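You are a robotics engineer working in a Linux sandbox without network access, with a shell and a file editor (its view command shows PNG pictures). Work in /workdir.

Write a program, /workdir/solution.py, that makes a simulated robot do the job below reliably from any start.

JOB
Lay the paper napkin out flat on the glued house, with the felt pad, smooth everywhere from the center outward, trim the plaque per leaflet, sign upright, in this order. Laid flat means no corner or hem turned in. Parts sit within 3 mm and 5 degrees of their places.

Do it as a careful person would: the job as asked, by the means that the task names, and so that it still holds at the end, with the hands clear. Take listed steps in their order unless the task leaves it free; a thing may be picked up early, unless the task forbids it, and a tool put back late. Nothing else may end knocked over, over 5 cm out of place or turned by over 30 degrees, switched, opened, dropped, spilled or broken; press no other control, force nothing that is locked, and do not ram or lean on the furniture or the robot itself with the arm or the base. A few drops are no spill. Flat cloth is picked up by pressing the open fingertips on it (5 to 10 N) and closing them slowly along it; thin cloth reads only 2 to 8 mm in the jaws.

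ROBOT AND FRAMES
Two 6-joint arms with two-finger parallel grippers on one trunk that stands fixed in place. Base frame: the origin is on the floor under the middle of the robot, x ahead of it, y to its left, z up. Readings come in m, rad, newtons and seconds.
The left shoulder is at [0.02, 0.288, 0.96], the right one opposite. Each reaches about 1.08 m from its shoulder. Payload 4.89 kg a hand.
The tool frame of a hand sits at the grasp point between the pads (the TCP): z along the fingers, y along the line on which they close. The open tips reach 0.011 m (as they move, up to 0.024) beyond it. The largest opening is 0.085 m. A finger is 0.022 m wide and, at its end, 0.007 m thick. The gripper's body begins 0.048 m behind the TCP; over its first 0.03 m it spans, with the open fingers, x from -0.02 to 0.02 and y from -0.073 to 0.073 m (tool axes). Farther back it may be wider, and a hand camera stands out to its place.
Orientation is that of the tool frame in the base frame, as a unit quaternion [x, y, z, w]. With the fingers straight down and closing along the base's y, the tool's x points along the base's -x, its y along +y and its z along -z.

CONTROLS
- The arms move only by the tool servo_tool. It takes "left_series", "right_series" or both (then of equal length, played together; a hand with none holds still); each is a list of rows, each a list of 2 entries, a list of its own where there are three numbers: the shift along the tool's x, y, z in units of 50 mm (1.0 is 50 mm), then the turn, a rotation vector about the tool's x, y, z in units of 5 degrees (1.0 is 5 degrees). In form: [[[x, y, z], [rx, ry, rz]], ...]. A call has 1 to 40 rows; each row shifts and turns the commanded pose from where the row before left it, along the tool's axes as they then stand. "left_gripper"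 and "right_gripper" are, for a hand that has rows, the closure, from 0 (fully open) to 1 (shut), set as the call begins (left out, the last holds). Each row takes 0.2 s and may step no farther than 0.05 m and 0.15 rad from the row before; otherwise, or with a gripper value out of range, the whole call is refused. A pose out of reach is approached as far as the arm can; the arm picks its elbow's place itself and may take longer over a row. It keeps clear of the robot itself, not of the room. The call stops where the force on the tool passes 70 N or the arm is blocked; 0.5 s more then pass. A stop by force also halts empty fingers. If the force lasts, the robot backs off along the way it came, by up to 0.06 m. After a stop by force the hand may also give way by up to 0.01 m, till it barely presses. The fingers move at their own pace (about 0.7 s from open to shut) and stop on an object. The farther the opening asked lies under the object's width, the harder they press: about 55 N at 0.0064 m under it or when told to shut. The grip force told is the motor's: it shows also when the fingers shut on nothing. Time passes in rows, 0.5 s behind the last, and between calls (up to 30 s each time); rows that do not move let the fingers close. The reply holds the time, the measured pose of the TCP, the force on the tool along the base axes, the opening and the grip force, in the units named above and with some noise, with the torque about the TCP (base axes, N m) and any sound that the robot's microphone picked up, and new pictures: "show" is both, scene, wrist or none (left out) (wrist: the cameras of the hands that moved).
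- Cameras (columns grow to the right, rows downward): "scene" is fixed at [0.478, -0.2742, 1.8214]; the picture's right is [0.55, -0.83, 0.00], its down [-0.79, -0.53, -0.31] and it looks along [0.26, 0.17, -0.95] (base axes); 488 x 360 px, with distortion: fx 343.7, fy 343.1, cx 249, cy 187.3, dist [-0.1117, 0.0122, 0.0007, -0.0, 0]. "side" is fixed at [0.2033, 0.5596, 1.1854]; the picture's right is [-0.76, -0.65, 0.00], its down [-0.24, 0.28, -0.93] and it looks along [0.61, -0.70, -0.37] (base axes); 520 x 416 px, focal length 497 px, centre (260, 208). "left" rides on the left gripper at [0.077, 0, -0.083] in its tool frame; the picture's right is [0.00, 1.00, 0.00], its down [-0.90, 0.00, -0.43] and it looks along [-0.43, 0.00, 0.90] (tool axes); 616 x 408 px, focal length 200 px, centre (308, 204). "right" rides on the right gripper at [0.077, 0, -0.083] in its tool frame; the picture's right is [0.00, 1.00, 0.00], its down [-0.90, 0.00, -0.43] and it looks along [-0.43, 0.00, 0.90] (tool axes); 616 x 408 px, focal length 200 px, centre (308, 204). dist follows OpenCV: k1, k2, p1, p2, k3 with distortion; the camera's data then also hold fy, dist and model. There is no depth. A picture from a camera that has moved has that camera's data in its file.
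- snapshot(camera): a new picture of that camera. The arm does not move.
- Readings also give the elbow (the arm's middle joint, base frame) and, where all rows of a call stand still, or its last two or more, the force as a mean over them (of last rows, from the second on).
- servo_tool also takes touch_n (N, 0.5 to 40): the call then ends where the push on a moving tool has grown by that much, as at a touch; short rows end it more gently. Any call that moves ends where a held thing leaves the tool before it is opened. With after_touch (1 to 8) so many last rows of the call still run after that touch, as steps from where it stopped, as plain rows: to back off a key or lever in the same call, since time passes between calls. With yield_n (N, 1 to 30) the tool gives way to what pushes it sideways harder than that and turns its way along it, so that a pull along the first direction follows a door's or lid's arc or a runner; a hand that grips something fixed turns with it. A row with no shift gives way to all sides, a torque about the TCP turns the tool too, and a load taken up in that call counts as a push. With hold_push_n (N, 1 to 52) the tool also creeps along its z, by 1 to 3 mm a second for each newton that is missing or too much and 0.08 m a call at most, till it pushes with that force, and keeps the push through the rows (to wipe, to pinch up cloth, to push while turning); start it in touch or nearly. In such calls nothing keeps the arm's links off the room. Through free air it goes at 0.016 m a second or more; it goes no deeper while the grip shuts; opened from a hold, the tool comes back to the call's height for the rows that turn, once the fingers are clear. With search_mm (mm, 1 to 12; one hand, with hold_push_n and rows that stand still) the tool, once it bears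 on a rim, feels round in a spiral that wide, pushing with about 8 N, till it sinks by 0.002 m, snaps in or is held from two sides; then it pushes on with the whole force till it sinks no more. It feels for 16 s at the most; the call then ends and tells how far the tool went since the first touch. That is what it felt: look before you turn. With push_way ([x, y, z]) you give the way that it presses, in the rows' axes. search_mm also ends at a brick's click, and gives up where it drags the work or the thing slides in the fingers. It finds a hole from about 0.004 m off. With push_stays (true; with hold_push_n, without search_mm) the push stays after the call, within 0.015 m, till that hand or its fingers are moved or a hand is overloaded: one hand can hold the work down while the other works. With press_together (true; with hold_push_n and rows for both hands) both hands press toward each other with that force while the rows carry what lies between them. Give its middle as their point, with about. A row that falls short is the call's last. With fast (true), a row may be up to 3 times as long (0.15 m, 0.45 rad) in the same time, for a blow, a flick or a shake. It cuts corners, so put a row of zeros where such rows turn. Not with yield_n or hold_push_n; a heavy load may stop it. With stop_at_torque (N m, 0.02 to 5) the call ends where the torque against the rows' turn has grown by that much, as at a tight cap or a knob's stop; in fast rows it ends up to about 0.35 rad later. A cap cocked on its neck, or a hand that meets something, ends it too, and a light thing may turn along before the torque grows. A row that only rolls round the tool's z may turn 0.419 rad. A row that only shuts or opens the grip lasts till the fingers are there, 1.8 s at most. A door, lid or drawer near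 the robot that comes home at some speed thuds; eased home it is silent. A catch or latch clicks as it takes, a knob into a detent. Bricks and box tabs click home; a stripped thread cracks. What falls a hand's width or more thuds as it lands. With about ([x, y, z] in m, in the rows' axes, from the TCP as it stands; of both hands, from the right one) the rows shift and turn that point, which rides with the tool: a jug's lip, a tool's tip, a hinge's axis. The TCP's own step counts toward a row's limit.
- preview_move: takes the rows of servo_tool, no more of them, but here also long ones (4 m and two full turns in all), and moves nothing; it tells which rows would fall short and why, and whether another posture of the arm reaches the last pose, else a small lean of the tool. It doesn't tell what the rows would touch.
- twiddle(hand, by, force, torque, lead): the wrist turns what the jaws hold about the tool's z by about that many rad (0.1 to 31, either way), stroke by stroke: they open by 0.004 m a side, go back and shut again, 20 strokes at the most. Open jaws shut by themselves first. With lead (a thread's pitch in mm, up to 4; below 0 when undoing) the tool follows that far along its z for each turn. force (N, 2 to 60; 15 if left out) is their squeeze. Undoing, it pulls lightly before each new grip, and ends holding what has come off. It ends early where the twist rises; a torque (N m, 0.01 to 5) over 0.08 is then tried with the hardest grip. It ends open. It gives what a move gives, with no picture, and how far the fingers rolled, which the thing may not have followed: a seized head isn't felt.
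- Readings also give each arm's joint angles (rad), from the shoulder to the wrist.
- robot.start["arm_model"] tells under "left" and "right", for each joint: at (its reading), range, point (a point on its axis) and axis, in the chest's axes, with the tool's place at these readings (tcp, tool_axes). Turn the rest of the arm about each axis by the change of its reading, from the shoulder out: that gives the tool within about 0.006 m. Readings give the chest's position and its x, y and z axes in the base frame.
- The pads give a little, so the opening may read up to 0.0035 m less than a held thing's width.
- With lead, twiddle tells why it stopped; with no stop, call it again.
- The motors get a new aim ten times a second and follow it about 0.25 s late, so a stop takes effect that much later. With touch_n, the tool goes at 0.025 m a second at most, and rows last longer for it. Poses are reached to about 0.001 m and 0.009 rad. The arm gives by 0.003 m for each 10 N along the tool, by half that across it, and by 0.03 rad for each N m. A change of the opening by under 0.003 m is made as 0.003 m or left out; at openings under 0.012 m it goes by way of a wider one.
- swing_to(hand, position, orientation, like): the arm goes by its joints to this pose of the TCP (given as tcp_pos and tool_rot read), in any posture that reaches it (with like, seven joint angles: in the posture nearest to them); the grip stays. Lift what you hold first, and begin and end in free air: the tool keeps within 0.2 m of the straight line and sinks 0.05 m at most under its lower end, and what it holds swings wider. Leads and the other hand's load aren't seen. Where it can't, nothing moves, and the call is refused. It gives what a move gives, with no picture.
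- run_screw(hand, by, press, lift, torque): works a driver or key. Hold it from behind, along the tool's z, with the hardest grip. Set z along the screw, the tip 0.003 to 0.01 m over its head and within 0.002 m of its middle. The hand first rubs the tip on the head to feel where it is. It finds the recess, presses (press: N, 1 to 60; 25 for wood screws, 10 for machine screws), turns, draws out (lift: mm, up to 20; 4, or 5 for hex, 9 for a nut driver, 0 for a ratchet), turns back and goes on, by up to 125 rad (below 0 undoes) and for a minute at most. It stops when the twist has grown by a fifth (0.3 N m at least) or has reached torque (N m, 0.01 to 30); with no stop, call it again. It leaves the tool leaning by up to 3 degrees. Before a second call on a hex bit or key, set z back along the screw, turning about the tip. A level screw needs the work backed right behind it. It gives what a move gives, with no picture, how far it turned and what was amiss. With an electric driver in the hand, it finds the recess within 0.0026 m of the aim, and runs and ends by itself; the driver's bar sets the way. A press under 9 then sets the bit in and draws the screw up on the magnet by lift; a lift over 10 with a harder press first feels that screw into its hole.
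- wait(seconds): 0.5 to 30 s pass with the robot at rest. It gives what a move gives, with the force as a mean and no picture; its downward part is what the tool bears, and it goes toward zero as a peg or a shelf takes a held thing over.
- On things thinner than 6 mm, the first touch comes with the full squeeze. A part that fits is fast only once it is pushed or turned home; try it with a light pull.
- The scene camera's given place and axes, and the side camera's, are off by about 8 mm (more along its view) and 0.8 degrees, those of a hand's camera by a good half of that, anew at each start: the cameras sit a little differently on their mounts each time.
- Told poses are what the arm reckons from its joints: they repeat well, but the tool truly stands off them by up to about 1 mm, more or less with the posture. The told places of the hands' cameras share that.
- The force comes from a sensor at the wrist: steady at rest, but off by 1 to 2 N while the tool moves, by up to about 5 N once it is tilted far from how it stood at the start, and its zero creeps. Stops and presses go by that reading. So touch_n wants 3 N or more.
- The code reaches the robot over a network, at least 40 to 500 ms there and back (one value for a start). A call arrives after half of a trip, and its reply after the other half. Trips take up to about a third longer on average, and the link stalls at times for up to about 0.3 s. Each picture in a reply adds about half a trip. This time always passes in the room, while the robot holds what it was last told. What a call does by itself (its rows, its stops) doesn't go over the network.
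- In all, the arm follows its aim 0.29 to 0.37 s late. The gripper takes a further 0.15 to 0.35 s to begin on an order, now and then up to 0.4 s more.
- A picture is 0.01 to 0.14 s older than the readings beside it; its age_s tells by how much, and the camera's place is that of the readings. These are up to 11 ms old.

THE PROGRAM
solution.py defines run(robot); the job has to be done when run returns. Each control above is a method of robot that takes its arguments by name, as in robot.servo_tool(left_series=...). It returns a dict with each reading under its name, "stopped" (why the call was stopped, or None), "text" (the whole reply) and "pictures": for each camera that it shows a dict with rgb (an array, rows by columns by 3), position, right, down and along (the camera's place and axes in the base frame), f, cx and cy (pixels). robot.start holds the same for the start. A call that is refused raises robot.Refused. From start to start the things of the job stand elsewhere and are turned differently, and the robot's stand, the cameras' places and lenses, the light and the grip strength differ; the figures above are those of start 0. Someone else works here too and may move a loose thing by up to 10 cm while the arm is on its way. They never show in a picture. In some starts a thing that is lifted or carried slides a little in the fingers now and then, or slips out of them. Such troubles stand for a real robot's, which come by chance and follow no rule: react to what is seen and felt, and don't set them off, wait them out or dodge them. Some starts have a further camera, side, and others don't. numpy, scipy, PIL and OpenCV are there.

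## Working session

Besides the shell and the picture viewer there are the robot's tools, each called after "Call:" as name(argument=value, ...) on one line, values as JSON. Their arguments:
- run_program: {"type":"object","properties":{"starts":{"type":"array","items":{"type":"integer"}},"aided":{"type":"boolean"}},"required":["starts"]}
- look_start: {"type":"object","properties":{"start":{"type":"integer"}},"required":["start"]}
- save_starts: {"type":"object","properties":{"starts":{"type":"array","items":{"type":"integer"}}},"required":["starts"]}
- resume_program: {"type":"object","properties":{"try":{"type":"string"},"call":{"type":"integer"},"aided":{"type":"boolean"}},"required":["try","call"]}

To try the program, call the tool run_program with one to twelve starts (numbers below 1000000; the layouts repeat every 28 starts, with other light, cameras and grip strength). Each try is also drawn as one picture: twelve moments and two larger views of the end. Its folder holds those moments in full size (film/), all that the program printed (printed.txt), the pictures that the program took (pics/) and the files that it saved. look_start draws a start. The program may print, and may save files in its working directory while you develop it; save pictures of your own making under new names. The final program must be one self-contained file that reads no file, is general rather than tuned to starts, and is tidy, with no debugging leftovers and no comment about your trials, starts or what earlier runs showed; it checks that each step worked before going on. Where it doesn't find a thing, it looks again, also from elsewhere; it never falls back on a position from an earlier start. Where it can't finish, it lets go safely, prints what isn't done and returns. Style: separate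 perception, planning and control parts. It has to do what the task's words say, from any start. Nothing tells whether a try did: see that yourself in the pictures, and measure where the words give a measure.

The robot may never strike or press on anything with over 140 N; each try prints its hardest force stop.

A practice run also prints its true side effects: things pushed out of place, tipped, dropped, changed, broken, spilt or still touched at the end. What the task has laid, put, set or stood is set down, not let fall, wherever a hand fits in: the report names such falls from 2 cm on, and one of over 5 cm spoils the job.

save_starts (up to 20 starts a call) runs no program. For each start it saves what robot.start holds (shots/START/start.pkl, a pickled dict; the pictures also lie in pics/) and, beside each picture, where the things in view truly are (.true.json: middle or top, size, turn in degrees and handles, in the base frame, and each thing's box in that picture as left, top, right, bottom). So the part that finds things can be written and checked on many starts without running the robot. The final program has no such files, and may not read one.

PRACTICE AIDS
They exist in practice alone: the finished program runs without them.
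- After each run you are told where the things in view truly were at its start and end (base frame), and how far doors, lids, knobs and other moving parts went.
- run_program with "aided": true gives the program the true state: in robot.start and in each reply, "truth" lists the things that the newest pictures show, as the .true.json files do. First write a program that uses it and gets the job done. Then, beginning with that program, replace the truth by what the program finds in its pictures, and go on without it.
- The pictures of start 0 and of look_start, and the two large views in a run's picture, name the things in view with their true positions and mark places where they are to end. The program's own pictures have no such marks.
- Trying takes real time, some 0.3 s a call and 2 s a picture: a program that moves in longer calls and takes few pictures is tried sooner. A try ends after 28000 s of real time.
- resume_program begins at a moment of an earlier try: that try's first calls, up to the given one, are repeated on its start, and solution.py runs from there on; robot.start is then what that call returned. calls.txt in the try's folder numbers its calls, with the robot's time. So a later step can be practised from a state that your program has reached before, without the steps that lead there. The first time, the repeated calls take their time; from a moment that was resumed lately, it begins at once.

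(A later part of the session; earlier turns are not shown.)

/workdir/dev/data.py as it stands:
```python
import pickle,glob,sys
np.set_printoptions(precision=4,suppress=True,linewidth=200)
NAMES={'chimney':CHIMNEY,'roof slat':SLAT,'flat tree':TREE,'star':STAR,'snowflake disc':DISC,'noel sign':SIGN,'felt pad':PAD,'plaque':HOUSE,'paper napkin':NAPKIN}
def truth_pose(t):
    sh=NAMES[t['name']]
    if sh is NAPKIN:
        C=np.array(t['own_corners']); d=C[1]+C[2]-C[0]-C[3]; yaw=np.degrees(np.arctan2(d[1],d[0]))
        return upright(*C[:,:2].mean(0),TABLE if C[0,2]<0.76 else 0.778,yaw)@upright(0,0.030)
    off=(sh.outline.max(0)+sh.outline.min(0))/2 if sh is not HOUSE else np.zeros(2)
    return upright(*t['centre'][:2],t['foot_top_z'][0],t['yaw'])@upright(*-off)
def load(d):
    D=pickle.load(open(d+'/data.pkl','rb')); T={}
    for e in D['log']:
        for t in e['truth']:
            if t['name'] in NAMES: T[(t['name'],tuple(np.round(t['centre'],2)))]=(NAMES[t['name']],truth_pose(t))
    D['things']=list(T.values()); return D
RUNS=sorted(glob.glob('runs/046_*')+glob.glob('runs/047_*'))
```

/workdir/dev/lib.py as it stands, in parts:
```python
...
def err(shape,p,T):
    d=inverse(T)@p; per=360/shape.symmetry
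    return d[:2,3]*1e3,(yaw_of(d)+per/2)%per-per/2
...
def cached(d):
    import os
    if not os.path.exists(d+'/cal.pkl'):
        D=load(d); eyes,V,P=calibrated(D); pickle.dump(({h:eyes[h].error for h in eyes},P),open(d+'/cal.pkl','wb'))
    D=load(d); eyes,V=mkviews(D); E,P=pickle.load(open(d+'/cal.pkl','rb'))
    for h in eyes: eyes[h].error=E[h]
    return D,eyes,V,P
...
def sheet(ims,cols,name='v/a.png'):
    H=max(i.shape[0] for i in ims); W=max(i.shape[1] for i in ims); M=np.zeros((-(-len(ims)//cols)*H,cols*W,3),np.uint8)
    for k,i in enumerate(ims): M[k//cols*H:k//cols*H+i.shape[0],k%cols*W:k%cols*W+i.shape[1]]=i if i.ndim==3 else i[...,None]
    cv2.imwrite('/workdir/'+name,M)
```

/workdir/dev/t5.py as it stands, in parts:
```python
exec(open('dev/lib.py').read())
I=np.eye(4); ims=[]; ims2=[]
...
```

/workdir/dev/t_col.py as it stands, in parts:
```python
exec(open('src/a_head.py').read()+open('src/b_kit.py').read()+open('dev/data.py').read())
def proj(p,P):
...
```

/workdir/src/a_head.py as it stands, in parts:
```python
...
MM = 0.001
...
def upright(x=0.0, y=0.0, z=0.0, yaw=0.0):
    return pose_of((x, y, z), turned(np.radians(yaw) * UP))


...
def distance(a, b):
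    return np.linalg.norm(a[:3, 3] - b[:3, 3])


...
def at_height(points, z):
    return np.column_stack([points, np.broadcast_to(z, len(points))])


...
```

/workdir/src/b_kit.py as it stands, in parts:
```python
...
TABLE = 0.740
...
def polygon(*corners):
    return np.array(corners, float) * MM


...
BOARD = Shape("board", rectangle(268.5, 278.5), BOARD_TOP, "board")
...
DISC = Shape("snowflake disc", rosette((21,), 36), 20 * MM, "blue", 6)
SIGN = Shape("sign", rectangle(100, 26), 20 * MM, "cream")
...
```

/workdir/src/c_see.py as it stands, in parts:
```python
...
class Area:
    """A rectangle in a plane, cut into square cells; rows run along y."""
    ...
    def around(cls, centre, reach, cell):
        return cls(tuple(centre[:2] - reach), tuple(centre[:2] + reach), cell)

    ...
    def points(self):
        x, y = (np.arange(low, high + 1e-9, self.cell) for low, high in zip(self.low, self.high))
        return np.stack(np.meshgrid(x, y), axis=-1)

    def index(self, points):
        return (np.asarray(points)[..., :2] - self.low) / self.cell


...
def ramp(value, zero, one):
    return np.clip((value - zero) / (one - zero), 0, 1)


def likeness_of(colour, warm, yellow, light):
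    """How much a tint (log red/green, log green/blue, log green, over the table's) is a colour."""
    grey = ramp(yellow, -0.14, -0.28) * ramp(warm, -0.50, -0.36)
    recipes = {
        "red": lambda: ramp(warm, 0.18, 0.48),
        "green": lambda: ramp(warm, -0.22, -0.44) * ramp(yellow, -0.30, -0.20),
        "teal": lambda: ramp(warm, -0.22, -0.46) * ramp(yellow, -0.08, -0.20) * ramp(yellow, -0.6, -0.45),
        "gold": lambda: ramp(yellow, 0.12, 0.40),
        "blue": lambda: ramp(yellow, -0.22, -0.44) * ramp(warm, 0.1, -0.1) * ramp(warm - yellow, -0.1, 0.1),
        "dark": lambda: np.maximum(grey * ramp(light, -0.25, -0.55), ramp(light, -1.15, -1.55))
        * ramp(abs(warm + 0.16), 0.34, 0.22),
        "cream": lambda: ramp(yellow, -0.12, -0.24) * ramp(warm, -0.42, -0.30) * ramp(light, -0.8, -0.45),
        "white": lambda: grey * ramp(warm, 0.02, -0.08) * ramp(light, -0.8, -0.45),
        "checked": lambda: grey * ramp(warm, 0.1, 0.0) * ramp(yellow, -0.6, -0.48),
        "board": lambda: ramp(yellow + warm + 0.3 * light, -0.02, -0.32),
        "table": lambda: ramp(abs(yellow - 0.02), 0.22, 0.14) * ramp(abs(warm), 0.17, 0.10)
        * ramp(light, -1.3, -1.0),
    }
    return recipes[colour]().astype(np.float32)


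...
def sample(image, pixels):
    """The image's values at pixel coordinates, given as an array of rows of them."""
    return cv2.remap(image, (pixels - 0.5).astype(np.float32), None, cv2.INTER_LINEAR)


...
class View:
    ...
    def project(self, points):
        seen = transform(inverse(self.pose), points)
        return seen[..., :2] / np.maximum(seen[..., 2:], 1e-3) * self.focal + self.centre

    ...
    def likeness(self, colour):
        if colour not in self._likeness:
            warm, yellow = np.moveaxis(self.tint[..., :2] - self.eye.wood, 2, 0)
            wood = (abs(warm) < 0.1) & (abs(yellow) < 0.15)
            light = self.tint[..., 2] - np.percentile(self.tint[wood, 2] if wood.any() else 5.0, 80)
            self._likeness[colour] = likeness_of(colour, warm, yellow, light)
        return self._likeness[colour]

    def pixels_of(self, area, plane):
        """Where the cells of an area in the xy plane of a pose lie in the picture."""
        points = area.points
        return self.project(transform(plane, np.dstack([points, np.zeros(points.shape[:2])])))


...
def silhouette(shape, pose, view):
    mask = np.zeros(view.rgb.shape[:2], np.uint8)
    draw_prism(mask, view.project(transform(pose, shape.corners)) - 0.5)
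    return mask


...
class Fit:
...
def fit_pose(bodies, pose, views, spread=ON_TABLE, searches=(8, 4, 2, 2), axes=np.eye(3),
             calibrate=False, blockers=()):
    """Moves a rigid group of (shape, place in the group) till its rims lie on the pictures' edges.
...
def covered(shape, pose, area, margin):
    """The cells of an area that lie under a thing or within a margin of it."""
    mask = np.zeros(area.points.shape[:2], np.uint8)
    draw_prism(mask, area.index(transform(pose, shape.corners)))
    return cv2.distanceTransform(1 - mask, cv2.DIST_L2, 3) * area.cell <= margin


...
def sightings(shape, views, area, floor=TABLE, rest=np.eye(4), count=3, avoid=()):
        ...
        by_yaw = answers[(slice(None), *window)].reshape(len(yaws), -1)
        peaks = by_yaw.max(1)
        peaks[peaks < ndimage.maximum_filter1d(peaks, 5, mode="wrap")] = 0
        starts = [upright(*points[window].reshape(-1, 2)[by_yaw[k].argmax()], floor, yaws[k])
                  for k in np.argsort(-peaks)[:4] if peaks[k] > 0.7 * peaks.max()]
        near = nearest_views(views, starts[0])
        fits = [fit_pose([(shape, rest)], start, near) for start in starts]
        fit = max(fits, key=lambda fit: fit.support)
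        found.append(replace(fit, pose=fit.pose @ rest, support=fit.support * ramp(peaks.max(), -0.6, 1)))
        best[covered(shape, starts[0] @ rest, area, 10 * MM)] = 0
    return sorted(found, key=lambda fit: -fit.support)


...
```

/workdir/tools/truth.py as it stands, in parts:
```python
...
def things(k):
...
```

View /workdir/v/a.png

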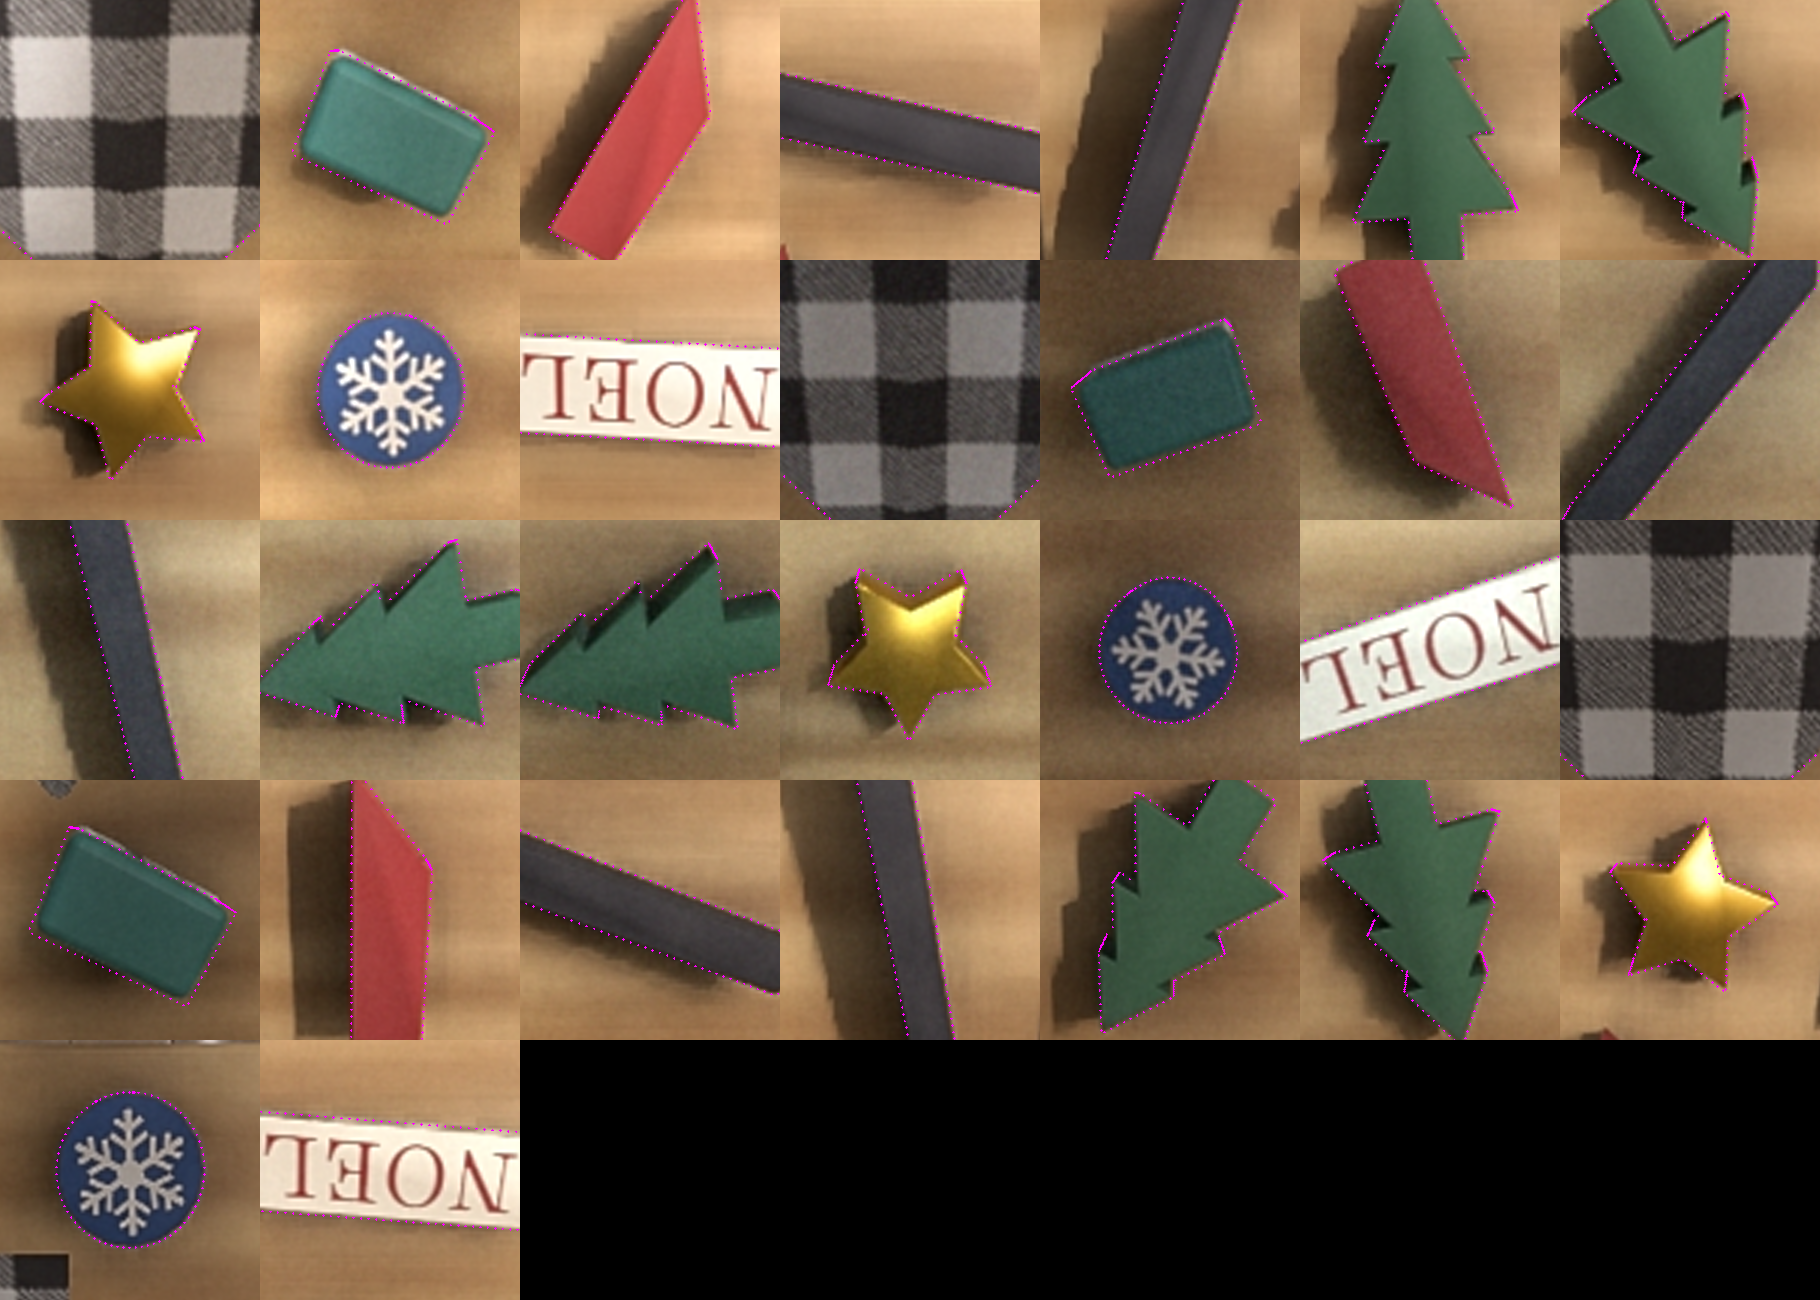

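View /workdir/v/b.png

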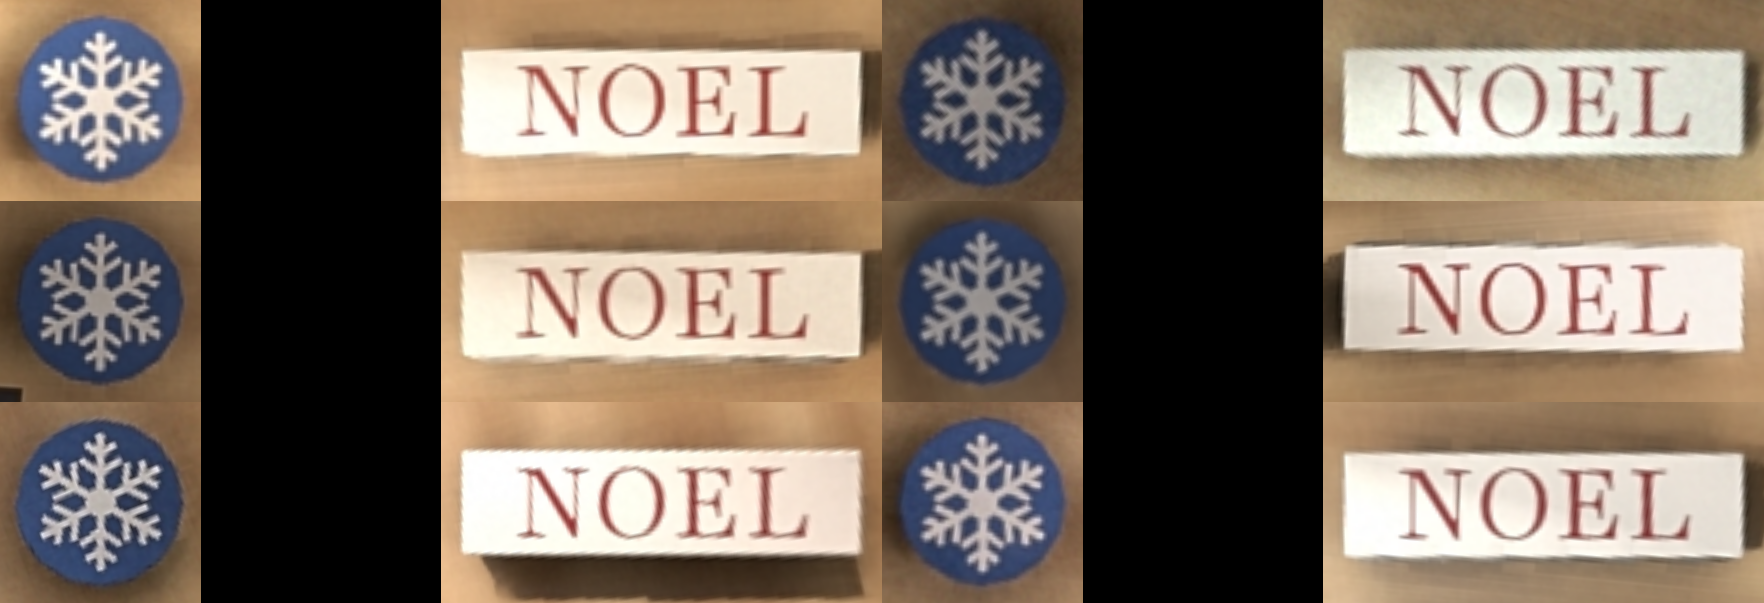

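```bash
cd /workdir; python3 - <<'E'
s=open('src/c_see.py').read()
s=s.replace('''"gold": lambda: ramp(yellow, 0.12, 0.40),''','''"gold": lambda: ramp(yellow, 0.10, 0.34),''')
s=s.replace('''        "table": lambda: ramp(abs(yellow - 0.02), 0.22, 0.14) * ramp(abs(warm), 0.17, 0.10)
        * ramp(light, -1.3, -1.0),
''','''        "table": lambda: ramp(abs(yellow - 0.02), 0.20, 0.12) * ramp(abs(warm), 0.13, 0.08)
        * ramp(light - cv2.medianBlur(np.uint8(50 * light + 150), 31) / 50 + 3, -0.45, -0.30),
''')
s=s.replace('''        found.append(replace(fit, pose=fit.pose @ rest, support=fit.support * ramp(peaks.max(), -0.6, 1)))
''','''        fit = Fit(fit.pose @ rest, fit.support * ramp(peaks.max(), -0.6, 1), fit.length)
        if all(distance(fit.pose, other.pose) > 15 * MM for other in found):
            found.append(fit)
''')
s+='''
def top_face(shape, pose, view, area):
    """The green channel of a part's top, laid out in the part's own axes."""
    return sample(view.rgb[..., 1], view.pixels_of(area, pose @ upright(z=shape.height)))


def read_marking(shape, pose, view):
    """The pose turned so that the lettering or the snowflake stands upright in it."""
    if shape is SIGN:
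        area = Area((-40 * MM, -10 * MM), (40 * MM, 10 * MM), 0.5 * MM)
        letters = np.zeros(area.points.shape[:2], np.float32)
        cv2.polylines(letters, [np.int32(area.index(stroke)) for stroke in LETTERS], False, 1, 3)
        letters = cv2.GaussianBlur(letters, (0, 0), 2)
        face = top_face(shape, pose, view, area)
        ink = cv2.GaussianBlur(face, (0, 0), 10) - face
        return pose @ upright(yaw=180 * ((ink * letters).sum() < (ink[::-1, ::-1] * letters).sum()))
    if shape is DISC:
        area = Area.around(np.zeros(2), 17 * MM, 0.5 * MM)
        spots = area.points @ [1, 1j]
        ring = (abs(spots) > 12 * MM) & (abs(spots) < 16.5 * MM)
        light = top_face(shape, pose, view, area)[ring]
        arms = ((light - light.mean()) * unit_powers(spots[ring] / 1j, 6)).sum()
        return pose @ upright(yaw=np.degrees(np.angle(arms)) / 6)
    return pose


def unit_powers(numbers, power):
    return (numbers / abs(numbers)) ** power


def survey_clutter(views, known):
    """The bare table, and points on top of whatever stands about besides the known things.

    A spot is free if any view looks through it onto the table. What is too big to be seen round,
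    like the leaflet, is taken to rise away from the robot. Furniture adjoins the table's near right
    corner.
    """
    area = Area((0.45, -0.85), (1.20, 0.65), 5 * MM)
    levels = np.arange(0, 70 * MM, 10 * MM)
    free, taken = np.zeros((2, len(levels), *area.points.shape[:2]), bool)
    for view in views:
        clear = view.clear(6)
        for shape, pose in known:
            clear &= 1 - cv2.dilate(silhouette(shape, pose, view), np.ones((9, 9), np.uint8))
        wood = cv2.erode(view.likeness("table"), np.ones((3, 3), np.uint8))
        for level, z in enumerate(levels):
            pixels = view.pixels_of(area, upright(z=TABLE + z))
            shown, bare = sample(clear, pixels) > 0, sample(wood, pixels) > 0.5
            free[level] |= shown & bare
            taken[level] |= shown & ~bare
    x, y = np.moveaxis(area.points, 2, 0)
    top = ndimage.binary_opening(free[0], iterations=2)
    front, end = x[:, top.sum(0) > 40].min(), y[top.sum(1) > 20].min()
    solid = np.logical_and.accumulate(taken & ~free, axis=0) & (x > front + 0.01) & (y > end + 0.01)
    solid &= ndimage.binary_opening(solid[0], np.ones((2, 2)))
    heights = solid.sum(0) * 10 * MM + solid[-1] * 1.5 * area.cell * np.cumsum(solid[-1], axis=1)
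    heights[(x < front + 0.025) & (y < end + 0.04)] = 0.18
    standing = (heights > 0) & (heights < 0.3)
    tops = at_height(area.points[standing], TABLE + heights[standing] + 5 * MM)
    return np.array([front, end]), tops

'''
open('src/c_see.py','w').write(s)
s=open('src/b_kit.py').read()
s=s.replace('''
HANDS =''','''LETTERS = (polygon((-33, -8), (-33, 8), (-21, -8), (-21, 8)),
           polygon((-7.5, 8.5), (-13, 6), (-14.5, 0), (-13, -6), (-7.5, -8.5), (-2, -6), (-0.5, 0),
                   (-2, 6), (-7.5, 8.5)),
           polygon((17, 8), (7.5, 8), (7.5, 0), (14, 0), (7.5, 0), (7.5, -8), (17, -8)),
           polygon((26, 8), (26, -8), (36, -8)))

HANDS =''')
open('src/b_kit.py','w').write(s)
E
cat > dev/t6.py <<'E'
exec(open('dev/lib.py').read())
I=np.eye(4); ims=[]
for d in RUNS:
    D,eyes,V,P=cached(d); S=[v for v in V if v.tag=='survey']; t=time.time(); out=[]
    for sh,T in D['things']:
        if sh in (SIGN,DISC):
            for C in ([v for v in V if v.tag.startswith('close')],S):
                v=min(C,key=lambda v:np.linalg.norm(v.project(T[:3,3])-[308,140]))
                for yaw in ((0,180) if sh is SIGN else (17,)):
                    g=fit_pose([(sh,I)],T@upright(yaw=yaw),[v]); out.append('%.1f'%err(sh,read_marking(sh,g.pose,v),T)[1])
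    known=[(s,T) for s,T in D['things']]+[(BOARD,P['left'])]
    corner,tops=survey_clutter([v for v in V if v.tag in('survey','start')],known)
    print(d[5:],out,corner,len(tops),'%.1f'%(time.time()-t))
    A=Area((0.45,-0.85),(1.2,0.65),0.0025); im=np.zeros((*A.points.shape[:2],3),np.uint8)
    for s,T in known: im[covered(s,T,A,0)]=(90,40,40)
    for p in tops[np.argsort(tops[:,2])]:
        c=cv2.applyColorMap(np.uint8([[min((p[2]-TABLE)*1500,255)]]),cv2.COLORMAP_JET)[0,0]; i,j=np.round(A.index(p)).astype(int); im[j:j+2,i:i+2]=c
    ims.append(np.ascontiguousarray(im.transpose(1,0,2)[::-1,::-1]))
sheet(ims,3)
E
python3 dev/t6.py
```

```text
046_start0 ['-0.4', '-0.6', '0.3', '0.3', '0.3', '0.3'] [ 0.575 -0.63 ] 6679 0.4
046_start2 ['0.0', '-0.2', '-0.1', '-0.1', '0.0', '0.0'] [ 0.505 -0.535] 7246 0.5
047_start35 ['0.1', '-0.1', '0.3', '0.3', '0.1', '0.1'] [ 0.545 -0.635] 8295 0.4
047_start37 ['0.0', '0.3', '0.2', '0.2', '-0.0', '-0.0'] [ 0.58  -0.535] 6457 0.4
047_start38 ['-0.1', '0.3', '0.1', '0.1', '-0.2', '-0.2'] [ 0.54  -0.535] 6932 0.4
047_start42 ['0.3', '0.3', '0.4', '0.4', '0.1', '0.1'] [ 0.595 -0.585] 8071 0.4
047_start43 ['0.1', '0.5', '-0.4', '-0.4', '179.7', '179.7'] [ 0.6   -0.585] 7470 0.4
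047_start49 ['0.3', '0.4', '0.2', '0.2', '0.3', '0.3'] [ 0.545 -0.535] 7078 0.4
047_start59 ['0.2', '0.4', '0.4', '0.4', '0.5', '0.5'] [ 0.595 -0.535] 6591 0.4
047_start69 ['0.4', '0.2', '-0.1', '-0.1', '-0.4', '-0.4'] [ 0.6   -0.535] 6889 0.4
```

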